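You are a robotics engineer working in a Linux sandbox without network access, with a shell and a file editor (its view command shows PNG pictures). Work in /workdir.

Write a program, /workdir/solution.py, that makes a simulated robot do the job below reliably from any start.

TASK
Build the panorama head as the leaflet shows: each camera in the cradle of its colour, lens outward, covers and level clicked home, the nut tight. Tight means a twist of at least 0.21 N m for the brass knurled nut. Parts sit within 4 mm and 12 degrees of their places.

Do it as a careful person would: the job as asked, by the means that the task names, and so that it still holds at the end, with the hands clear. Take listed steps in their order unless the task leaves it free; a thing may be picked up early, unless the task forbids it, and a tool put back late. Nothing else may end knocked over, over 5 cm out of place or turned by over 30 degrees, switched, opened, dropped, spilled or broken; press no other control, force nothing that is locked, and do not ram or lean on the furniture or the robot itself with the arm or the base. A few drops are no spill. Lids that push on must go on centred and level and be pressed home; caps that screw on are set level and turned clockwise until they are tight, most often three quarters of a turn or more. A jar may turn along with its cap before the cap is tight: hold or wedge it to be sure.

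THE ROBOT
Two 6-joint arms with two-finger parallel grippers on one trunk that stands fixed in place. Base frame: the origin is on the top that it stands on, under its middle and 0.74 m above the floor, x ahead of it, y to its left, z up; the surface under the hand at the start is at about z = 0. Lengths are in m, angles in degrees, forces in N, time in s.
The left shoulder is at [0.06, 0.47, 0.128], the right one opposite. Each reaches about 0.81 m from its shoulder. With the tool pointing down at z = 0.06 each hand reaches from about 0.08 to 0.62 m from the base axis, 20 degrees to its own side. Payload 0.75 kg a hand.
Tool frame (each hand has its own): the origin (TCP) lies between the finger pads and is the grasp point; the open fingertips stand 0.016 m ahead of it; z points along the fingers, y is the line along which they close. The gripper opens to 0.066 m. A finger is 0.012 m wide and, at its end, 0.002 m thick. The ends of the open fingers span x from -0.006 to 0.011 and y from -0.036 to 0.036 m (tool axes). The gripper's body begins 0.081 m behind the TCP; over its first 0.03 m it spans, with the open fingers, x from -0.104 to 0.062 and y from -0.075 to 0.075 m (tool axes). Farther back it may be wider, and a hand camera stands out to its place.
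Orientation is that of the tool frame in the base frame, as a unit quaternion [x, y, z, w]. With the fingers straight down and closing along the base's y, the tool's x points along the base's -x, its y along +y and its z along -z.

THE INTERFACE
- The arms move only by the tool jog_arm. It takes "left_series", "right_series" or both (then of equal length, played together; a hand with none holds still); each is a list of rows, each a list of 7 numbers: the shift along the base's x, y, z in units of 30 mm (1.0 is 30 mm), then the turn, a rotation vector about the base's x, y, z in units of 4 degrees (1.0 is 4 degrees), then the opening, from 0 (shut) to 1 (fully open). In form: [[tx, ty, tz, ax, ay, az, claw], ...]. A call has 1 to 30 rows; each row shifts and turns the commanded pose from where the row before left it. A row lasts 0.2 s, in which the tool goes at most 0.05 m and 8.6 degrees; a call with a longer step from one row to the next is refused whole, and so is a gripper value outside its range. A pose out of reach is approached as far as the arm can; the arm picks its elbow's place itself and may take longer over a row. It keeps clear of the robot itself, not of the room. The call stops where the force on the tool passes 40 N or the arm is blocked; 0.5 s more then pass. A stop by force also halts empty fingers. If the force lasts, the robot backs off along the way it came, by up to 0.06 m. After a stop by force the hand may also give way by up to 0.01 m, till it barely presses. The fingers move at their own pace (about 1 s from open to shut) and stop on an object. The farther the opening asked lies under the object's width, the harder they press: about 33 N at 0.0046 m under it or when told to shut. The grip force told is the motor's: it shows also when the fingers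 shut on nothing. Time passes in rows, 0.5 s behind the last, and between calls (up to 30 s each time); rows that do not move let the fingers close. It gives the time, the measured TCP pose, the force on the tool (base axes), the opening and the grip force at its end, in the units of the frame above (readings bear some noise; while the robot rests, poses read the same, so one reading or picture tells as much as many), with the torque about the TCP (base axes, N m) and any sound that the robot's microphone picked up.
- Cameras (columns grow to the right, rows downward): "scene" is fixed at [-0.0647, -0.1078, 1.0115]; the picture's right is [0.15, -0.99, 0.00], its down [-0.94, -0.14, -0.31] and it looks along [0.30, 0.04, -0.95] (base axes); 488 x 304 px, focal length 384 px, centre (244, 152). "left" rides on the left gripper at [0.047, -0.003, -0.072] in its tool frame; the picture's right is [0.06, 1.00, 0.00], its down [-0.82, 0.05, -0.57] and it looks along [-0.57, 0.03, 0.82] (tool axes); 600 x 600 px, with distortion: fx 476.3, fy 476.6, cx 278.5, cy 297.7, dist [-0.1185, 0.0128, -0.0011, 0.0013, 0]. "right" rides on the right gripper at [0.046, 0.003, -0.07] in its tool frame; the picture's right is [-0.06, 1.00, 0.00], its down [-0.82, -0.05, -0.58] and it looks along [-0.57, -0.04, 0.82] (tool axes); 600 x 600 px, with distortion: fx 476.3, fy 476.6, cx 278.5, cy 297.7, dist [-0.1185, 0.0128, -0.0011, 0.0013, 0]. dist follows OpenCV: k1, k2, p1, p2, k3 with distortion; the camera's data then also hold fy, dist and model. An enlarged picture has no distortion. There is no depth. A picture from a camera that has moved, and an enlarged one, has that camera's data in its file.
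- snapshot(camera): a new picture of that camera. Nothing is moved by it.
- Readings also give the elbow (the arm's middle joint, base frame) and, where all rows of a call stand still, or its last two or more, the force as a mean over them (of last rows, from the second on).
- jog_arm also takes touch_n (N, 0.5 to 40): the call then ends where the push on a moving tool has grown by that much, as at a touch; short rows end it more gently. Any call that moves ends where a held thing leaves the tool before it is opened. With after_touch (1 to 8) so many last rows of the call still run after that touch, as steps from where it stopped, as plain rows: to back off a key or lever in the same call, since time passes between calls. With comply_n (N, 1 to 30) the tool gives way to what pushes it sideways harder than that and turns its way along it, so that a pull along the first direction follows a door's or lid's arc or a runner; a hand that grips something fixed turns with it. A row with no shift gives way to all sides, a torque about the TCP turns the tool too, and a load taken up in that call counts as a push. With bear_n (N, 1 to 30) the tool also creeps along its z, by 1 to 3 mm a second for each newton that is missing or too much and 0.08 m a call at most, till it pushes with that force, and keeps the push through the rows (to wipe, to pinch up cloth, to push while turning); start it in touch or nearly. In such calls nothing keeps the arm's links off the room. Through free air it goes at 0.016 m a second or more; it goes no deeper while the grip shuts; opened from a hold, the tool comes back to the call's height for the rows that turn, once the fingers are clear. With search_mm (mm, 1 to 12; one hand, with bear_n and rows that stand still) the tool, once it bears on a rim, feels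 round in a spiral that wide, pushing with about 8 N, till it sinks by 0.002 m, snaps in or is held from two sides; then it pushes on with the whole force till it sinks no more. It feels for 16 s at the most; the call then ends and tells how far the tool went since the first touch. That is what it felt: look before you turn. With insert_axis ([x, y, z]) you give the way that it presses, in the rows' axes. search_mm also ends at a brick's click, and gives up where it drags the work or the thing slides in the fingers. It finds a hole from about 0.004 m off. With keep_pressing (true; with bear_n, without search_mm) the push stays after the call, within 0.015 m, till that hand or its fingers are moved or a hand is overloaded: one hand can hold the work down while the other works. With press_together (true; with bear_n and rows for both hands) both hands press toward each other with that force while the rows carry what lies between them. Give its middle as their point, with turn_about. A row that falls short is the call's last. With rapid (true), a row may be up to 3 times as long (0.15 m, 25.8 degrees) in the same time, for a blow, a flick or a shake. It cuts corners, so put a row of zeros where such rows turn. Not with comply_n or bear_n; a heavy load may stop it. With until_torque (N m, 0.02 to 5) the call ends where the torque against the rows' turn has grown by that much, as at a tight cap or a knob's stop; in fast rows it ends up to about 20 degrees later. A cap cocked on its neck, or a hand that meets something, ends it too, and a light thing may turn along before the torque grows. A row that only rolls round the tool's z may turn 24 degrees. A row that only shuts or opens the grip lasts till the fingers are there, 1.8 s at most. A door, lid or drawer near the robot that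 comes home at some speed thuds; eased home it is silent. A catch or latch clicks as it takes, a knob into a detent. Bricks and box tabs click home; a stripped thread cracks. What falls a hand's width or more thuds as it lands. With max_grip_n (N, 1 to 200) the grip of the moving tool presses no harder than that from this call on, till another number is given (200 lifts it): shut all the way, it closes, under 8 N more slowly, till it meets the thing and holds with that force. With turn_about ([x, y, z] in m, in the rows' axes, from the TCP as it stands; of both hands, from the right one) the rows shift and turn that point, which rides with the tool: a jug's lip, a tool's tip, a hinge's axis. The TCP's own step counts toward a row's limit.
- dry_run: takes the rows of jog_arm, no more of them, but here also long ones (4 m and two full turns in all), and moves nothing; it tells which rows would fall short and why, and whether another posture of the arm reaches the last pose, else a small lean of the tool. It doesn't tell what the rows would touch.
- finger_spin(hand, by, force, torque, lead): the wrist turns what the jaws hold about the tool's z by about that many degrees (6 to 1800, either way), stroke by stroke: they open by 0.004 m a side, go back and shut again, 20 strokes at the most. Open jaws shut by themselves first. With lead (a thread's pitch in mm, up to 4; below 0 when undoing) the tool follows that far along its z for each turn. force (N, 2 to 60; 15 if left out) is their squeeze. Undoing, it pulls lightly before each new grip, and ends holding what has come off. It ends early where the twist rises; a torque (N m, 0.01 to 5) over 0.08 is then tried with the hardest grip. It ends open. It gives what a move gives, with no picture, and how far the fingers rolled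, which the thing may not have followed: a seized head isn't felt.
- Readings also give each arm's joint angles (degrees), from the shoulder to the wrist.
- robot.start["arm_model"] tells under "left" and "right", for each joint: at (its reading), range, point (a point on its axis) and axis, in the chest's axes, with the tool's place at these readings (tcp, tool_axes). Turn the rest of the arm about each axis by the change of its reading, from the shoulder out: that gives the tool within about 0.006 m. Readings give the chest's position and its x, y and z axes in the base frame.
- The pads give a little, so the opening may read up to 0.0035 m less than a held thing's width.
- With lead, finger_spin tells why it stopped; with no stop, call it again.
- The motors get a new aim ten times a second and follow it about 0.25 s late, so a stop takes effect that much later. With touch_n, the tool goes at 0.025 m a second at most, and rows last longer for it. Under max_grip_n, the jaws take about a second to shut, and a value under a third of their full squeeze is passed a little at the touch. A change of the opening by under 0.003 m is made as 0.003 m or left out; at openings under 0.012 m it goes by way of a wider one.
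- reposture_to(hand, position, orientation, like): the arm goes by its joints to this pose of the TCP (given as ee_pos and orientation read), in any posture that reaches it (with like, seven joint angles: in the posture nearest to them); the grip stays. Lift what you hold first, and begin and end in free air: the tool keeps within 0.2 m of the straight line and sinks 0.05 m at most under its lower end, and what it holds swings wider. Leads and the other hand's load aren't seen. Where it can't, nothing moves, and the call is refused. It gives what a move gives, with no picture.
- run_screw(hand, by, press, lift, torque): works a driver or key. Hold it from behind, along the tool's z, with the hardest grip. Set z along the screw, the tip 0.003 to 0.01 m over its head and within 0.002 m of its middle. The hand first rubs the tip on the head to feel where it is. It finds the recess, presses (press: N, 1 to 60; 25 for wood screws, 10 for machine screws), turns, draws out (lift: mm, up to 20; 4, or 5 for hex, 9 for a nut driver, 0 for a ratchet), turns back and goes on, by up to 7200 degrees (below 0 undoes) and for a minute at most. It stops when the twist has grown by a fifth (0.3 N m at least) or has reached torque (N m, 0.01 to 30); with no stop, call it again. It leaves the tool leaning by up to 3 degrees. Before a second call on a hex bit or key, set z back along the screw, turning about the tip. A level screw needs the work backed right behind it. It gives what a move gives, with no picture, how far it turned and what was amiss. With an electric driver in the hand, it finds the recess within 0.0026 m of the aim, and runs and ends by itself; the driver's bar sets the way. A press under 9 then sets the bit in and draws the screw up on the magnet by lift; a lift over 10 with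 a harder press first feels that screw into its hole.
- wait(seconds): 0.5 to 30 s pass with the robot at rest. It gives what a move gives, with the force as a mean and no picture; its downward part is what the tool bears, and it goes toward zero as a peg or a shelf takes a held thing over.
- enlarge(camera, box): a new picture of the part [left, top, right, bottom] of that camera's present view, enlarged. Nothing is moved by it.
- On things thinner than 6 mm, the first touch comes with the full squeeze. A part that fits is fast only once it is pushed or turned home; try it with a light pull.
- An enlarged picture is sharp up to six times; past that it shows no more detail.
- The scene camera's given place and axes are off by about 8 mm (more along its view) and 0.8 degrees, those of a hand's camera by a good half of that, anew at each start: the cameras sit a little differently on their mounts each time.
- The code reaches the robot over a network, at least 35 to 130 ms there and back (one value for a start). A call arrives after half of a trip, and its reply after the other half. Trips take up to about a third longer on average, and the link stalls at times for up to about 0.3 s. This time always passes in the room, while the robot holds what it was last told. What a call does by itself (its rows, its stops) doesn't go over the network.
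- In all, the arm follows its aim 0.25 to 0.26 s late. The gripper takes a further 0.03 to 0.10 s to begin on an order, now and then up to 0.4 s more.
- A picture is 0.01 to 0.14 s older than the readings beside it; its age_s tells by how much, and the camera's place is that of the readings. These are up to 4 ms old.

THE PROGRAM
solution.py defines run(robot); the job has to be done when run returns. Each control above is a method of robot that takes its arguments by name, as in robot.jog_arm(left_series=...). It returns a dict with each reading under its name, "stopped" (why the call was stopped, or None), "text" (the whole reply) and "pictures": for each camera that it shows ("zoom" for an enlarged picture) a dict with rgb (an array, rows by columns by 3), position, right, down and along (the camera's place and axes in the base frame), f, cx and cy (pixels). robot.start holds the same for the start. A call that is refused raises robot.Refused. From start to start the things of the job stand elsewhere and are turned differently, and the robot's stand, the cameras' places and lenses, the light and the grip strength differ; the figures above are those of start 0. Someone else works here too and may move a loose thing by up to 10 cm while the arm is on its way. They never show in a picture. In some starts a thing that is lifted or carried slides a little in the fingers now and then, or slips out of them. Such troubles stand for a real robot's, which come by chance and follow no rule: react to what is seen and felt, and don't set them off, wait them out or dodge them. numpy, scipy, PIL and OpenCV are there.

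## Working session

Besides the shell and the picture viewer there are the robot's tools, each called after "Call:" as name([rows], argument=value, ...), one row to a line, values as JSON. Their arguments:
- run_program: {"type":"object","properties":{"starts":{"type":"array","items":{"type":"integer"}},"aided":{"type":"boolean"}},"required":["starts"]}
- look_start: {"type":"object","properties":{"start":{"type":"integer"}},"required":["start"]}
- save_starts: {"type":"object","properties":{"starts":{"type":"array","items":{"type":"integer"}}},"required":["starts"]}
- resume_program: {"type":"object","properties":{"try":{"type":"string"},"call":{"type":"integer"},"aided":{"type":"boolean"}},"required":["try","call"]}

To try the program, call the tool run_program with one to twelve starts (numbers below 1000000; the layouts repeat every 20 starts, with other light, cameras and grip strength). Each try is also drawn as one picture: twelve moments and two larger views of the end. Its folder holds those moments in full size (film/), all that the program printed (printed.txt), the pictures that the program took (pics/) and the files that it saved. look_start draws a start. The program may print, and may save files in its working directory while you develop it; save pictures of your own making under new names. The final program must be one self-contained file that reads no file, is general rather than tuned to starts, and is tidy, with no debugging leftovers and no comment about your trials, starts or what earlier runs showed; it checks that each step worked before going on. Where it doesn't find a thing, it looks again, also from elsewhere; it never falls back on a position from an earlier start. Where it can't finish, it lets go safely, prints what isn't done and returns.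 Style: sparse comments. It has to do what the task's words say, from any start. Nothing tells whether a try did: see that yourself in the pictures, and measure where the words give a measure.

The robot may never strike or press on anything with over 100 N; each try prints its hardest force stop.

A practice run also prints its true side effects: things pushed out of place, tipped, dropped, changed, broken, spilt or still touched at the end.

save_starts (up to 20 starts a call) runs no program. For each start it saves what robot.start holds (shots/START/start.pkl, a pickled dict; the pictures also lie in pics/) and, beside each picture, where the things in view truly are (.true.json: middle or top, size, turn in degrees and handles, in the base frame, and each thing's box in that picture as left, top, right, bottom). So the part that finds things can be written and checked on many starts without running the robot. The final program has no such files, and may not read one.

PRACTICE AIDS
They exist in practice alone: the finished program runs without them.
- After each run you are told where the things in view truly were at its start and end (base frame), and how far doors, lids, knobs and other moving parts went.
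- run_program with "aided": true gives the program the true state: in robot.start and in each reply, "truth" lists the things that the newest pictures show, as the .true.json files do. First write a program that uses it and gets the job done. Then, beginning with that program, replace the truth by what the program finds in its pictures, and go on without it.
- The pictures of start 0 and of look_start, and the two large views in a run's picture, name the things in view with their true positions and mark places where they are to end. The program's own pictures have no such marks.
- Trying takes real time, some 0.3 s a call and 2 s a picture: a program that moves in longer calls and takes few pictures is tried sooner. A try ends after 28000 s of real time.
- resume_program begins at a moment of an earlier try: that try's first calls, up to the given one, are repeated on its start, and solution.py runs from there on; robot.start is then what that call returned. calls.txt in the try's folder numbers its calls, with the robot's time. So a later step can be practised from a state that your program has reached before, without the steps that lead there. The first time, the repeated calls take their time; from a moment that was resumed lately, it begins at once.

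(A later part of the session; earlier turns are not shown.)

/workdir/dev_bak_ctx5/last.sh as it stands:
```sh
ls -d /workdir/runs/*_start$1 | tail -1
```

```bash
cd /workdir/dev; cat f_scene.py; cat c_shapes.py
```

```text
# ------------------------------------------------------------------- scene

PAD = np.array([3.5, 0, 11]) * MM
UP, OVER = np.eye(3), rx(math.pi)
SLOPE = 60 * DEG


def solid(centre, size, radius=0.0, R=None):
    """A box with rounded upright edges, given in mm."""
    return pose(np.array(centre) * MM, R), np.array(size) * MM / 2, radius * MM


def easel(foot, yaw=0.0, width=0.9, height=0.5):
    """The leaflet's board as a solid, from the middle of its lower edge."""
    at = pose([*foot, 0], rz(yaw) @ ry(-SLOPE)) @ pose([height / 2, 0, -0.05])
    return at, np.array([height / 2, width / 2, 0.05]), 0.0


def spins(count):
    return [rz(2 * math.pi * k / count) for k in range(count)]


@dataclass(eq=False)
class Kind:
    """A sort of part. Pinches are (point in mm, closing axis, width in mm, cost), rests are ways to lie,
    and twins are turns about its middle after which it looks much the same."""
    name: str
    mesh: Mesh
    solids: list
    symmetry: list
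    pinches: list
    rests: list
    twins: list
    pad: tuple = tuple(PAD)

    def __post_init__(self):
        self.round = len(self.symmetry) > 8
        grasps = []
        for point, axis, width, cost in self.pinches:
            down = -EZ if abs(axis[2]) < 0.5 else EX
            for angle, flip in itertools.product(np.arange(-180, 180, 7.5) * DEG, (1, -1)):
                z = rot(axis * angle) @ down
                R = np.array([np.cross(axis * flip, z), axis * flip, z]).T
                grasps.append((pose(np.array(point) * MM - R @ self.pad, R), width * MM, cost))
        self.grasps, self.widths, self.costs = map(np.array, zip(*grasps)) if grasps else ((), (), ())

    def resting(self, xy, R, floor=0.0):
        """The pose, turned as R, with the middle over xy and the lowest point on the floor."""
        middle = R @ self.mesh.centre
        return pose([xy[0] - middle[0], xy[1] - middle[1], floor - (self.mesh.verts @ R[2]).min()], R)


def camera_kind(colour):
    pinches = [((0, 0, 34), EX, 58, 0), ((0, 0, 24), EX, 58, 1), ((0, 0, 22), EZ, 44, 3)]
    pinches += [((x, 0, z), EY, 26, 2) for x in (-21, 21) for z in (30, 37)]
    return Kind(colour + " camera", CAMERAS[colour], [solid((0, 0, 22), (58, 26, 44), 4), solid((0, -16, 29), (23, 6, 23))],
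                spins(1), pinches, [UP, rx(-90 * DEG), rx(72 * DEG), ry(90 * DEG), ry(-90 * DEG), OVER],
                [OVER, ry(math.pi), rz(math.pi)])


KINDS = {kind.name: kind for kind in [camera_kind(colour) for colour in COLOURS] + [
    Kind("cell", CELL, [solid((0, 0, 17), (32, 11, 34), 2)], spins(2),
         [((0, 0, 31), EX, 32, 0), ((0, 0, 32.5), EX, 32, 1), ((0, 0, 31), EY, 11, 1.5), ((0, 0, 17), EZ, 34, 3)]
         + [((0, y, z), EX, 32, 1.2) for y in (-3, 3) for z in (20, 30, 32)],
         [UP, rx(90 * DEG), ry(90 * DEG), OVER], [OVER]),
    Kind("cover", COVER, [solid((0, 0, 6.5), (42, 21, 13), 3)], spins(2),
         [((0, 0, z), axis, width, cost + extra) for z, cost in ((8.5, 0), (10.5, 0.6), (6.5, 1))
          for axis, width, extra in ((EX, 42, 0), (EY, 21, 0.5))],
         [UP, rx(90 * DEG), ry(90 * DEG)], [OVER]),
    Kind("clamp", CLAMP, [solid((0, 0, 9), (30, 30, 18), 15)]
         + [solid(R @ [38, 0, 3], (50, 22, 6), 4, R) for R in map(rz, np.radians([30, 150, 270]))], spins(3),
         [((0, 0, z), rz(a * DEG) @ EX, 30, cost) for a in range(0, 60, 10) for z, cost in ((13.5, 0), (15.5, 0.8))],
         [UP, OVER], []),
    Kind("nut", NUT, [solid((0, 0, 10), (30, 30, 12), 15)], spins(24),
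         [((0, 0, 11), EX, 30, 0), ((0, 0, 13), EX, 30, 0.8)], [UP, OVER, rx(90 * DEG)], [OVER], (0.3 * MM, 0, PAD[2])),
    Kind("level", LEVEL, [solid((0, 0, 11), (22, 22, 22), 11)], spins(24),
         [((0, 0, 16), EX, 22, 0), ((0, 0, 18), EX, 22, 0.8), ((0, 0, 11), EX, 22, 1)],
         [UP, rx(90 * DEG), OVER], [OVER]),
    Kind("tube", TUBE, [solid((0, 0, 29), (28, 28, 58), 14)], spins(24),
         [((0, 0, 46), EX, 28, 0), ((0, 0, 34), EX, 28, 1)], [UP, rx(90 * DEG)], [OVER])]}
HEAD_KIND = Kind("head", HEAD, [solid((0, 0, 7), (174, 174, 14), 87), solid((0, 0, 52), (15, 15, 105), 7.5),
                                (SOCKET @ pose([0, 0, 3.5 * MM]), np.array([15.5, 15.5, 3.5]) * MM, 6 * MM)]
                 + [(at @ pose([0, 0, 6.5 * MM]), np.array([33.5, 17.5, 6.5]) * MM, 3 * MM) for at in CRADLES.values()],
                 spins(1), [], [UP], [])
TRAY_SOLIDS = ([solid((0, 0, 2), (208, 268, 4))] + [solid((x, 0, 4.5), (5, 268, 9)) for x in (-102, 102)]
               + [solid((0, y, 4.5), (208, 5, 9)) for y in (-132, 132)])
HOLDER_SOLIDS = [(at @ pose([0, 0, 5 * MM]), np.array([24.3, 13.9, 5]) * MM, 2 * MM) for at in HOLDERS]
TRAY_KINDS = [Kind(name, TRAYS[name], TRAY_SOLIDS + extra, spins(1), [], [UP], [])
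              for name, extra in (("camera tray", HOLDER_SOLIDS), ("parts tray", []))]


@dataclass(eq=False)
class Thing:
    """A thing's pose, in the room or, with a parent, on the head or in a hand."""
    kind: Kind
    local: np.ndarray
    parent: object = None
    lead: float = 0.0

    @property
    def T(self):
        return self.local if self.parent is None else self.parent.T @ self.local

    @property
    def middle(self):
        return apply(self.T, self.kind.mesh.centre)

    def put(self, T, parent=None):
        self.parent, self.local = parent, T if parent is None else inv(parent.T) @ T

    def twin(self, R):
        """The local pose after a turn about the middle."""
        return self.local @ pose(self.kind.mesh.centre, R) @ pose(-self.kind.mesh.centre)

    def solids(self, T=None):
        T = self.T if T is None else T
        return [(T @ at, half, radius) for at, half, radius in self.kind.solids]

    def corners(self, T=None):
        low, high = self.kind.mesh.verts.min(0), self.kind.mesh.verts.max(0)
        return apply(self.T if T is None else T, list(itertools.product(*zip(low, high))))


class Obstacles:
    def __init__(self, solids):
        at, self.half, self.radius = map(np.array, zip(*solids))
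        self.centre, self.axes = at[:, :3, 3], at[:, :3, :3]

    def distances(self, points, rows=slice(None)):
        d = np.abs((points - self.centre[rows, None]) @ self.axes[rows]) - self.half[rows, None]
        radius = self.radius[rows, None]
        x, y, z = d[..., 0] + radius, d[..., 1] + radius, d[..., 2]
        flat = np.hypot(np.maximum(x, 0), np.maximum(y, 0)) + np.minimum(np.maximum(x, y), 0) - radius
        return np.hypot(np.maximum(flat, 0), np.maximum(z, 0)) + np.minimum(np.maximum(flat, z), 0)

    def clearance(self, points, padding=0.0):
        """The least distance of the points from the solids and the table."""
        middle = (points.min(0) + points.max(0)) / 2
        near = self.distances(middle[None])[:, 0] < np.linalg.norm(points - middle, axis=1).max() + 0.03
        return float((np.vstack([self.distances(points, near), points[None, :, 2]]) - padding).min())


def outline(corners, spacing):
    corners = np.array(corners, float)
    return np.vstack([np.linspace(a, b, int(norm(b - a) / spacing) + 2)[:-1]
                      for a, b in zip(corners, np.roll(corners, -1, 0))])


def gripper_points():
    """Points on the shut +y finger and on the hand's body, each with the room it needs."""
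    _, base, tip = np.array(finger_mesh(), float)
    finger = np.vstack([outline(tip + (base - tip) * t, 3 + 9 * t) for t in (0, .05, .11, .18, .27, .38, .5, .64, .8, 1)]
                       + [outline(base + [0, 0, dz], 12) for dz in (-12, -24)])
    body = np.vstack([outline([(x0, -y, z), (x1, -y, z), (x1, y, z), (x0, y, z)], 12) for x0, x1, y, z in (
        (-24, 24, 75, -81), (-8, 8, 60, -81), (-30, 30, 75, -105), (40, 62, 12, -76), (24, 64, 12, -95),
        (-95, -60, 30, -104), (-78, -30, 12, -108), (-106, -50, 32, -125), (-104, 35, 32, -150), (-35, 35, 40, -200))])
    return finger * MM, np.clip(0.06 * (16 - finger[:, 2]), 0, 4) * MM, body * MM


FINGER_POINTS, FINGER_PADDING, BODY_POINTS = gripper_points()


def hand_points(opening, body=True):
    finger = FINGER_POINTS + [0, opening / 2, 0]
    points = [finger, finger * [1, -1, 1]] + [BODY_POINTS] * body
    return np.vstack(points), np.r_[FINGER_PADDING, FINGER_PADDING, [6 * MM] * len(BODY_POINTS) * body]


class Scene:
    """What is known of the things on the table."""

    def __init__(self, arms):
        self.arms, self.head, self.things, self.trays = arms, None, [], []
        self.leaflet, self.mirages = easel([0.55, 0]), []
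        self.fixtures = [solid((0, 0, 500), (120, 120, 1000), 60)]
        self.walls = [solid((0, y, 0), (2000, 200, 2000)) for y in (-740, 740)] + [solid((780, 0, 0), (200, 2000, 2000))]
        self.fixtures += [solid((*arm.shoulder[:2] / MM, 80), (170, 170, 160), 85) for arm in arms]

    def standing(self, without=()):
        return [thing for thing in [self.head] + self.trays + self.things
                if thing is not None and thing not in without and thing.parent not in self.arms]

    def obstacles(self, without=()):
        things = [part for thing in self.standing(without) for part in thing.solids()]
        return Obstacles(self.fixtures + [self.leaflet] + self.walls + things)

    def bodies(self, view, without=(), around=None):
        """Meshes and their poses in the camera's frame; with around, only those that may overlap that ball."""
        eye = inv(view.at)
        bodies = [(thing.kind.mesh, eye @ thing.T) for thing in [self.head] + self.trays + self.things
                  if thing is not None and thing not in without and thing.parent in (None, self.head, view.arm)]
        bodies += [(mesh, eye @ view.tool @ pose([0, side * view.opening / 2, 0])) for side, mesh in FINGERS.items()]
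        if around is None:
            return bodies
        centre, radius = apply(eye, around[0]), around[1]

        def overlaps(mesh, T):
            other = apply(T, mesh.centre)
            apart = math.acos(np.clip(unit(other) @ unit(centre), -1, 1))
            return apart < math.asin(min(1, mesh.radius / norm(other))) + math.asin(min(1, radius / norm(centre)))
        return [body for body in bodies if overlaps(*body)]

    def fit(self, view, thing, doubt, wide=4 * MM, start=None):
        """Fits a thing, and what is mounted on it, to a picture. Returns its pose in the room and the fit."""
        mounted = [other for other in self.things if other.parent is thing]
        members = [(thing.kind.mesh, np.eye(4))] + [(other.kind.mesh, other.local) for other in mounted]
        eye, middle = inv(view.at), apply(thing.T if start is None else start, thing.kind.mesh.centre)
        frame = turned_by(eye)
        scale = view.f / max(0.05, apply(eye, middle)[2])
        last = max(3.0, 0.8 * MM * scale * bool(mounted))
        reaches = [max(last, min(48.0, wide * scale))]
        while reaches[-1] > last + 1:
            reaches.append(max(last, reaches[-1] / 2))
        fit = fit_pose(view, members, eye @ thing.T, frame @ np.linalg.inv(doubt) @ frame.T,
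                       self.bodies(view, mounted + [thing], (middle, thing.kind.mesh.radius + wide)), reaches + [last],
                       600 if thing.kind.mesh.radius > 0.08 else 220, None if start is None else eye @ start)
        T = view.at @ fit.T
        if thing.kind.round:
            T = T @ pose(R=rz(-rotvec(inv(thing.T) @ T)[2]))
        return T, fit

    def fuse(self, views, thing, doubt, wide):
        """Fits a thing to several pictures in turn; returns the share of its outline that they show."""
        for view in views:
            T, fit = self.fit(view, thing, doubt, wide)
            if fit.found > 0.45:
                thing.put(T, thing.parent)
                frame = turned_by(view.at)
                doubt = np.linalg.inv(np.linalg.inv(doubt) + frame @ fit.information @ frame.T / 2)
        fits = [self.fit(view, thing, spread(0.4 * MM, 0.3 * DEG), 0)[1] for view in views]
        return sum(fit.found * fit.points for fit in fits) / (sum(fit.points for fit in fits) + 5)

    def colouring(self, views, thing):
        """How much colour the pictures show where the thing, as it lies, is coloured, for each of its pixels."""
        mesh, total, count = thing.kind.mesh, 0.0, 1
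        for view in views:
            T = inv(view.at) @ thing.T
            corners = view.project(apply(T, mesh.verts))
            uv = np.dstack(np.meshgrid(*np.linspace(corners.min(0), corners.max(0), 56).T))
            others = self.bodies(view, [thing], (thing.middle, mesh.radius))
            _, paints, body = Backdrop([(mesh, T)] + others).cast(view.rays(uv.reshape(-1, 2)))
            own = (body == 0) & view.inside(uv).ravel()
            if own.sum() > 100:
                rgb, paints = view.sample(uv).reshape(-1, 3)[own], paints[own]
                paint = PAINTS[mesh.labels.min()]
                logs, chroma = np.log(rgb + 10), np.array(CHROMA.get(paint, (1, 0)))
                colour = np.clip((logs[:, ::2] - logs[:, 1:2]) @ chroma / (chroma @ chroma), 0, 1.1) - 0.55
                shade = rgb.max(1) / np.percentile(rgb.max(1), 85)
                bore, black = paints == PAINT["bore"], paints == PAINT["black"]
                total += 0.5 * np.clip(3 - 5 * shade[bore], -1, 1).sum()
                if paint in CHROMA:
                    total += colour[(paints < len(CHROMA)) | bore].sum() + 0.8 * np.clip(2 - 5 * shade[black], -1, 1).sum()
                count += own.sum()
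        return total / count

    def untwin(self, views, thing, doubt, wide, margin):
        """Like fuse, but also tries the poses that look much the same. These have to beat the lead won so far."""
        options = []
        for k, local in enumerate([thing.twin(R) for R in [UP] + thing.kind.twins]):
            thing.local = local
            found = self.fuse(views, thing, doubt, wide)
            merit = found + 8 * self.colouring(views, thing) - 0.15 * (tilt_of(thing.T) > 150 * DEG)
            options.append((merit + (k == 0) * (thing.lead + margin), found, thing.local))
        note("twins", thing.kind.name, "lead %.2f" % (thing.lead + margin), *["%.2f/%.2f" % option[:2] for option in options])
        options.sort(key=lambda option: -option[0])
        merit, found, thing.local = options[0]
        thing.lead = max(0.0, merit - options[min(1, len(options) - 1)][0] - margin)
        return found

    def floor(self, xy):
        """The height of the flat surface under a point."""
        for tray in self.trays:
            if (np.abs(apply(inv(tray.T), [*xy, 0])[:2]) < [0.1, 0.13]).all():
                return TRAY_FLOOR
        return DECK if norm(xy - self.head.T[:2, 3]) < 0.087 else 0.0


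# ------------------------------------------------------------------ shapes

DECK = 14 * MM
POST_TOP = 104.5 * MM
TRAY_FLOOR = 4 * MM
COLOURS = ("blue", "green", "red")
CRADLES = {colour: pose(R=rz((240 - k * 120) * DEG)) @ pose([0, -52 * MM, DECK]) for k, colour in enumerate(COLOURS)}
SOCKET = pose(rz(-30 * DEG) @ [66 * MM, 0, DECK])
HOLDERS = [pose([58 * MM, y * MM, TRAY_FLOOR]) for y in (-76, 4, 84)]


def block(length, width, radius, *levels):
    """Rings of a rounded block; each level is a height and how far the outline is drawn in there."""
    return [oblong(length - 2 * inset, width - 2 * inset, max(radius - inset, 0.3), z) for z, inset in levels]


def turned(*levels, count=32):
    return [circle(diameter, z, count) for z, diameter in levels]


def head_mesh():
    solids = [loft(turned((2.3, 174), (14, 174), count=72), "steel"),
              loft([hexagon(13, 14), hexagon(13, 85.8), hexagon(8, 89)], "steel", pose(R=rz(30 * DEG))),
              loft(turned((89, 7.8), (103, 7.8), (104.5, 5), count=16), "steel")]
    for colour, at in CRADLES.items():
        rings = block(67, 35, 3.2, (0, 0), (12.3, 0), (12.9, 0.6)) + block(59.6, 27.6, 1.4, (12.9, -1.45), (11.45, 0), (0, 0))
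        solids.append(loft(rings, colour, at, hollow=True))
    bore = [circle(d, z, 24, 7.5 * DEG) for d, z in ((25.2, 7), (23.2, 6), (23.2, 0))]
    solids.append(loft([oblong(31, 31, 6, 0, 5), oblong(31, 31, 6, 6.4, 5), oblong(29.8, 29.8, 5.4, 7, 5)] + bore,
                       "black", SOCKET, hollow=True))
    return Mesh(*solids)


def camera_mesh(colour):
    rings = (block(58, 26, 4, (0, 1.4), (1.4, 0), (43.3, 0), (44, 0.7))
             + block(33.4, 12.4, 1.2, (44, -1.2), (42.8, 0), (19, 0)))
    return Mesh(loft(rings, [colour] * 5 + ["bore"] * 2),
                loft(turned((0, 22.9), (5, 22.9), (6, 20.8), count=24), "black", pose([0, -0.013, 0.029], rx(90 * DEG))),
                loft([oblong(45.4, 23, 0.1, z, 1) for z in (0, 0.15)], "black", pose([0, 0.013, 0.0283], rx(-90 * DEG))))


def clamp_mesh():
    a = np.arange(24) * 15 * DEG
    radius = 6.8 / np.cos((a - 30 * DEG) % (60 * DEG) - 30 * DEG)
    bore = [np.c_[radius * np.cos(a), radius * np.sin(a), np.full(24, z)] for z in (18, 0)]
    hub = loft(turned((0, 30), (18, 30), count=24) + bore, ["orange", "orange", "bore", "orange"], hollow=True)
    arm = block(54, 21.9, 4.8, (0, 0), (5.4, 0), (5.9, 0.5))
    return Mesh(hub, *[loft(arm, "orange", pose(R=rz((30 + k * 120) * DEG)) @ pose([36 * MM, 0, 0])) for k in range(3)])


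def tray_mesh(holders):
    frame = block(48.6, 27.8, 2.5, (0, 0), (10, 0)) + block(36, 14.2, 1.5, (10, 0), (0.2, 0))
    return Mesh(loft(block(207, 267, 9, (0, 0), (9, 0), (9, 3.5), (4, 3.5)), "tray"),
                *[loft(frame, "white", at) for at in holders])


def finger_mesh():
    """The finger on the tool's +y side, with the grip shut."""
    def ring(z, left, right, inner, outer):
        return [(right, inner, z), (right, outer, z), (left, outer, z), (left, inner, z)]
    return [ring(-66, -27, 25, 6, 27), ring(-44.4, -23.5, 21.5, 5.5, 27), ring(15.8, -1.6, 8.8, 0, 1.8)]


HEAD = head_mesh()
CELL = Mesh(loft(block(32, 11, 2, (0, 0.8), (0.8, 0), (24, 0), (31, 0), (33.5, 0), (34, 0.5)),
                 ["yellow", "yellow", "black", "yellow", "yellow", "yellow"]))
COVER = Mesh(loft(block(42, 21, 3, (0, 0), (11.8, 0), (13, 1.2)), "black"))
TUBE = Mesh(loft(turned((0, 26), (1, 27.9), (57, 27.9), (58, 26), (58, 16.2), (0, 16.2)),
                 ["steel"] * 4 + ["bore", "steel"], hollow=True))
LEVEL = Mesh(loft(turned((0, 19), (1.5, 22), (20.9, 22), (22, 19.8), (22, 16.8)), ["white"] * 4 + ["lime"]))
NUT = Mesh(loft(turned((0, 20), (4, 20), (4, 28), (5, 30), (14.8, 30), (16, 27.6), (16, 8.6), (0, 8.6)),
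                ["knurl"] * 5 + ["brass", "bore", "brass"], hollow=True))
CLAMP = clamp_mesh()
CAMERAS = {colour: camera_mesh(colour) for colour in COLOURS}
TRAYS = {"camera tray": tray_mesh(HOLDERS), "parts tray": tray_mesh([])}
FINGERS = {1: Mesh(loft(finger_mesh(), "finger")),
           -1: Mesh(loft(np.array(finger_mesh())[:, ::-1] * [1, -1, 1], "finger"))}
```

```bash
cd /workdir/dev; cat i_bench.py; cat x_common.py; cat y.py; cat last.sh
```

```text
# ------------------------------------------------------ moving and looking

SEARCH_ORDER = [KINDS[name] for name in [colour + " camera" for colour in COLOURS]
                + ["clamp", "cell", "nut", "cover", "level", "tube"]]


class Bench:
    """Moves the arms about over the table and keeps the scene up to date."""

    def __init__(self, robot):
        self.robot = robot
        self.arms = [Arm(robot, "left"), Arm(robot, "right")]
        self.scene = Scene(self.arms)
        self.unsure = []

    def other(self, arm):
        return self.arms[arm is self.arms[0]]

    def held(self, arm):
        return next((thing for thing in self.scene.things if thing.parent is arm), None)

    def travel(self, arm, goal, alone=True):
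        """Rises by the shoulder, crosses above everything and sinks to the joint angles."""
        if goal is None:
            raise Setback("a pose is out of reach")
        if alone:
            self.park(self.other(arm))
        thing = self.held(arm)
        points = hand_points(arm.opening)[0][::5]
        if thing:
            points = np.vstack([points, thing.corners(thing.local)])
        first, last = (raised(arm, q, points, CRUISE) for q in (arm.q, goal))
        lever = np.array([0.5, 0.5, 0.4, 0.3, 0.3, 0.2])
        path = []
        if arm.adrift:
            arm.follow(arm.q + np.outer(eased(10), first - arm.q))
            arm.reposture(first)
        for a, b, pace in ((arm.q, first, 0.025), (first, last, 0.028 if thing else 0.04), (last, goal, 0.02)):
            if np.abs(b - a).max() > 0.01 * DEG:
                leg = a + np.outer(eased(int(1.3 * np.abs((b - a) * lever).max() / pace) + 3), b - a)
                path += [raised(arm, q, points, CRUISE) for q in leg] if b is last else list(leg)
        if path:
            arm.follow(path)

    def park(self, arm):
        q = arm.solve(pose([0.26, 0.42 * arm.side, 0.2], pointing(0, 10 * DEG)))
        if np.abs(q - arm.q)[:3].max() > 8 * DEG:
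            self.travel(arm, q, alone=False)

    def viewpoints(self, arm, target, leans, low):
        """Joint angles from which the camera sees a point, clear of the fingers."""
        turns = [rot(lean * DEG * rz(way) @ EX) for lean in leans for way in np.arange(8 if lean else 1) * 45 * DEG]
        tools = np.array([viewpoint(target, distance, R @ pointing(heading * DEG))
                          for R in turns for heading in range(0, 360, 30) for distance in (0.24, 0.3)])
        obstacles, points = self.scene.obstacles(), hand_points(OPENING)[0][::9]
        return [q for q, T in zip(arm.model.rough_joints(tools), tools) if posture_cost(q) < 4
                and apply(T, points)[:, 2].min() > low and obstacles.clearance(apply(T, points)) > 0.03]

    def lookouts(self, arm):
        """Postures high over the table, and how well each shows each point of it."""
        obstacles, points = self.scene.obstacles(), hand_points(OPENING)[0][::9]
        fingers = Backdrop([(mesh, inv(arm.model.mount) @ pose([6 * MM, side * 27 * MM, 0]))
                            for side, mesh in FINGERS.items()])
        options = []
        for waist, shoulder, elbow, lean, roll in itertools.product(
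                range(-15, 106, 15), (-35, -20, 0, 15, 30), (40, 60, 80, 100), (0, 20, 40), range(-150, 151, 50)):
            q = np.radians([-arm.side * waist, shoulder, elbow, 0, 180 - lean - shoulder - elbow, roll])
            if posture_cost(q) <= 2:
                T = arm.model.tool(q)
                hand = apply(T, points)
                if hand[:, 2].min() > 0.17 and obstacles.clearance(hand) > 0.03:
                    options.append((q, coverage(T @ arm.model.mount, fingers)))
        return [np.array(column) for column in zip(*options)]

    def survey(self, need, count):
        """Yields pictures, taken by the empty hands, of the places that most need looking at."""
        arms = sorted((arm for arm in self.arms if not self.held(arm)), key=lambda arm: abs(arm.T[1, 3]))
        need = need * (self.scene.obstacles().distances(TABLE)[:4].min(0) > 0)
        for arm in arms:
            side = np.clip(0.5 + arm.side * TABLE[:, 1] / 0.2, 0, 1) if len(arms) > 1 else 1.0
            share = count if arm is arms[-1] else round(count * (need * side).sum() / need.sum())
            count -= share
            angles, cover = self.lookouts(arm) if share else (None, None)
            for _ in range(share):
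                best = (cover @ (need * side) / (1 + 0.1 * np.abs(angles - arm.q).max(1))).argmax()
                self.travel(arm, angles[best])
                if arm.claw < 1:
                    arm.grip(OPENING)
                need *= 1 - 0.7 * cover[best]
                cover[np.abs(angles - angles[best])[:, :5].max(1) < 12 * DEG] *= 0.5
                yield arm.look()

    def sight_head(self):
        """The head's rough pose, from the fixed camera or, failing that, from the hands'."""
        for arm in self.arms:
            self.park(arm)
        picture = self.robot.snapshot(camera="scene")["pictures"]["scene"]
        head, score = find_head([View(picture, white_balance(picture["rgb"]))])
        views = self.survey(np.exp(-(TABLE[:, 1] / 0.2) ** 2), 8)
        while score < 0.5 and (view := next(views, None)):
            head, score = max((head, score), find_head([view]), key=lambda found: found[1])
        note("head sighted", score, head[:3, 3] / MM)
        return head

    def calibrate(self):
        """Views the head from many sides with each hand, and so learns where the hands truly are."""
        survey, views = Survey(self.arms, self.sight_head()), []
        self.scene.leaflet = easel([survey.head[0, 3] + 0.11, 0])
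        weight, prior = np.linalg.inv(spread(0.5 * MM, 0.15 * DEG)), np.linalg.inv(spread(0.02, 5 * DEG))

        def worth(q):
            J = survey.expect(arm, q)[1]
            gain = np.linalg.slogdet(np.eye(6) + weight @ J @ survey.covariance @ J.T)[1]
            tried = sum(view.arm is arm and norm(view.q - q) < 25 * DEG for view in views)
            return gain - 0.3 * np.abs(q - arm.q).max() - 10 * tried

        # The first hand looks once more at the end, in case the head was moved between the two.
        for arm, wanted in zip(self.arms * 2, (6, 7, 7)):
            misses = 0
            while (good := sum(owner is arm for owner, _, _ in survey.sightings)) < wanted:
                leans, low = ((0, 15, 30), 0.15) if good else ((0, 10, 20), 0.18)
                self.travel(arm, max(self.viewpoints(arm, survey.head[:3, 3] + [0, 0, 0.02], leans, low), key=worth, default=None))
                view = arm.look()
                start = survey.expect(arm, view.q)[0] if good > 1 else inv(view.at) @ find_head([view])[0]
                fit = fit_pose(view, [(HEAD, np.eye(4))], start, prior, self.scene.bodies(view), (30, 16, 8, 4, 3), 700)
                views.append(view)
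                note("sighting", arm.name, fit.found, survey.surprise(arm, view.q, fit))
                if fit.found > 0.7 and survey.surprise(arm, view.q, fit) < 60:
                    survey.add(arm, view.q, fit)
                    misses = 0
                elif (misses := misses + 1) == 3:
                    raise Setback("the head did not stay in sight")
        note("plausible", sum(norm(arm.model.values / Calibration.SPREAD) ** 2 for arm in self.arms))
        if sum(norm(arm.model.values / Calibration.SPREAD) ** 2 for arm in self.arms) > 100:
            raise Setback("the sightings of the head disagree")
        self.scene.head = Thing(HEAD_KIND, survey.head)
        for view in views:
            view.tool = view.arm.model.tool(view.q)
            view.at = view.tool @ view.arm.model.mount
        return views

    def lose(self, thing):
        self.scene.things.remove(thing)
        self.unsure.append(thing.middle)

    def missing(self):
        known = [thing.kind for thing in self.scene.things]
        counts = {kind: (3 if kind.name in ("cell", "cover") else 1) - known.count(kind) for kind in SEARCH_ORDER}
        return {kind: count for kind, count in counts.items() if count}

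    def take_stock(self, views, least, whole, step=None):
        """Checks the known things against pictures and finds the missing ones, in the step's seat, too."""
        scene, search = self.scene, Search(self.scene, views)
        note("stock", len(views), least, views=views)
        if whole:
            scene.leaflet = find_leaflet(views)[0] or scene.leaflet
            search.find_trays()
        filled = [thing.kind.name.split()[0] for thing in scene.things if thing.parent is scene.head]
        sure = not search.misses(scene.head, FLAT) or search.find_head(filled)
        for thing in [thing for thing in scene.things if thing.parent is None]:
            if search.misses(thing, 2 * NEAR):
                self.lose(thing)
        if step and step.kind in self.missing():
            thing = Thing(step.kind, step.goal)
            if (search.shows(thing, spread(3 * MM, 8 * DEG), 6 * MM) or 0) > 0.7:
                scene.things.append(thing)
        for thing in scene.standing():
            search.hide(thing)
        for kind, count in self.missing().items():
            self.unsure += search.find(kind, count, least)
        note("stock taken", sure, *[kind.name for kind in self.missing()])
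        if sure and not self.missing():
            self.unsure = []

    def search(self, step):
        """Looks round the unsure places, and ever wider, until all things are accounted for."""
        views = []
        for radius, count, least in ((0.08, 3, 0.6), (0.16, 6, 0.55), (None, 12, 0.47)):
            if radius is None or self.unsure:
                need = np.ones(len(TABLE)) if radius is None else np.max(
                    [np.exp(-np.linalg.norm((TABLE - place)[:, :2] / radius, axis=1) ** 2) for place in self.unsure], 0)
                views += self.survey(need, count)
                self.take_stock(views, least, radius is None, step)
                if not self.unsure and not self.missing():
                    break
        self.unsure = []


import pickle, time, os, sys, traceback
np.set_printoptions(precision=1, suppress=True, linewidth=200)
LOG, CALLS, CTX, POINTS = [], [], {}, {}
def keep(view, **k):
    LOG.append(dict(jpg=cv2.imencode('.jpg', np.clip(view.rgb[..., ::-1], 0, 255).astype(np.uint8), [1, 93])[1], f=view.f, c=view.c, at=view.at, q=view.q, tool=view.tool, opening=view.opening, arm=view.arm.name, call=ncall(), **k))
def ncall(): return len(CALLS) + CTX.get('first', 0)
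def dump(**k):
    pickle.dump(dict(log=LOG, calls=CALLS, first=CTX.get('first', 0), **k), open('log.pkl', 'wb'))
class Recorder:
    def __init__(self, robot): self._r = robot; self.start = robot.start; self.Refused = robot.Refused; self.truth = robot.start.get('truth')
    def __getattr__(self, name):
        def call(**k):
            try: r = getattr(self._r, name)(**k)
            except self.Refused as e: CALLS.append((name, k, dict(refused=str(e)))); raise
            self.truth = r.get('truth') or self.truth; CTX['time'] = r.get('time', CTX.get('time', 0))
            CALLS.append((name, k, {a: b for a, b in r.items() if a not in ('pictures',)}))
            h = [l for l in r.get('text', '').split('\n') if 'heard' in l]
            if h or r.get('stopped'): note('  ~', *h, r.get('stopped'))
            return r
        return call
def said(arm):
    return [l for l in arm.text.split('\n') if not l.startswith(('left', 'right', 'chest', 'time', 'stops so'))]
def fmt(x):
    if isinstance(x, np.ndarray) and x.shape == (6,): return str(x / [MM, MM, MM, DEG, DEG, DEG])
    if isinstance(x, float): return '%.1f' % (x / MM) + 'mm' if abs(x) < 0.11 else '%.2f' % x
    return str(x)
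def note(what, *a, quiet=False, views=None, checkpoint=False, trouble=None):
    if quiet or 'job' not in CTX or 'notes' not in CTX: return
    job = CTX['job']
    if checkpoint and job.scene.head is not None: save_point(job)
    if a and isinstance(a[0], Thing):
        thing, T, fit, view = a; T0 = thing.T
        if not isinstance(fit, Fit): T, T0, fit = T0, T, Fit(None, None, None, fit, 0)
        keep(view, what=what, kind=thing.kind.name, T=T, T0=T0, found=fit.found, scene=[(t.kind.name, T0 if t is thing else t.T) for t in job.scene.standing() + [t for t in job.scene.things if t.parent is view.arm]])
        s = '#%d %s found %.2f/%d %s' % (len(LOG) - 1, thing.kind.name, fit.found, fit.points, fmt(gap(T0, T)))
    else: s = ' '.join(map(fmt, a))
    for v in views or []:
        if not hasattr(v, 'kept'): keep(v); v.kept = len(LOG) - 1
    if views: s += ' #%d..%d' % (views[0].kept, views[-1].kept)
    if trouble is not None: s += repr(trouble) + ('' if isinstance(trouble, Setback) else traceback.format_exc())
    if what == 'STEP': s += ' t=%d cpu=%d' % (CTX.get('time', 0), time.process_time())
    print('%4d %s %s' % (ncall(), what, s), file=CTX['notes'], flush=True)
def save_point(job):
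    sc = job.scene; owner = lambda t: None if t.parent is None else 'head' if t.parent is sc.head else job.arms.index(t.parent)
    POINTS[ncall()] = pickle.dumps(dict(
        arms=[(a.model.values, a.aim, a.bias, a.claw) for a in job.arms], head=sc.head.T, leaflet=sc.leaflet, unsure=job.unsure,
        trays=[(TRAY_KINDS.index(t.kind), t.local) for t in sc.trays], things=[(t.kind.name, t.local, owner(t)) for t in sc.things],
        steps=[None if s.thing is None else sc.things.index(s.thing) for s in job.steps[1:]]))
    pickle.dump(dict(POINTS, start=CTX['start']), open('points.pkl', 'wb'))
def small_start(start):
    s = {k: v for k, v in start.items() if k != 'pictures'}
    s['pictures'] = {k: dict(v, rgb=v['rgb'][::2, ::2].copy()) for k, v in start['pictures'].items()}
    return s
def restore(robot, run, call):
    P = pickle.load(open('/workdir/runs/%s/points.pkl' % run, 'rb')); d = pickle.loads(P[call]); now = robot.start
    robot.start = CTX['start'] = P['start']; CTX['first'] = call; job = CTX['job'] = Job(robot); sc = job.scene
    for a, (a.model.values, a.aim, a.bias, a.claw) in zip(job.arms, d['arms']): a.take(now); a.adrift = False
    sc.head = job.steps[0].thing = Thing(HEAD_KIND, d['head']); sc.leaflet = d['leaflet']; sc.trays = [Thing(TRAY_KINDS[k], T) for k, T in d['trays']]
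    sc.things = [Thing(KINDS[n], T, None if o is None else sc.head if o == 'head' else job.arms[o]) for n, T, o in d['things']]; job.unsure = d['unsure']
    for s, k in zip(job.steps[1:], d['steps']): s.thing = None if k is None else sc.things[k]
    return job
def hook(job): pass
RESUME = None
def run(robot):
    robot = Recorder(robot); CTX['notes'] = open('notes.txt', 'w')
    global print
    import builtins; print = lambda *a, **k: builtins.print(*a, **k) if 'file' in k or not str(a[0]).startswith('Setback') else None
    if RESUME: job = restore(robot, *RESUME)
    else: job = CTX['job'] = Job(robot); CTX['start'] = small_start(robot.start)
    hook(job)
    try:
        job.work(); job.leave()
        undone = [step.name for step in job.steps if step.thing is None] + ["tightening the nut"] * (not job.tight)
        print("Not done: " + ", ".join(undone) if undone else "The panorama head is built."); note('END', *undone)
    finally: dump(values=[a.model.values for a in job.arms])
RESUME = ('023_start8', 480)
def hook(job):
    global EASY_REACH
    job.leeway = 0.07; EASY_REACH = 0.52
#!/bin/sh
# last.sh RUNPREFIX : short digest of each run
for d in /workdir/runs/$1*; do echo "== $d: $(grep -c STEP $d/notes.txt) steps, $(grep STEP $d/notes.txt | tail -1 | sed 's/.* t=/t=/')"; grep "TROUBLE\|stopped\|Error\|END\| post " $d/notes.txt | grep -v "torque grew" | cut -c1-150 | head -${2:-14}; done
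```

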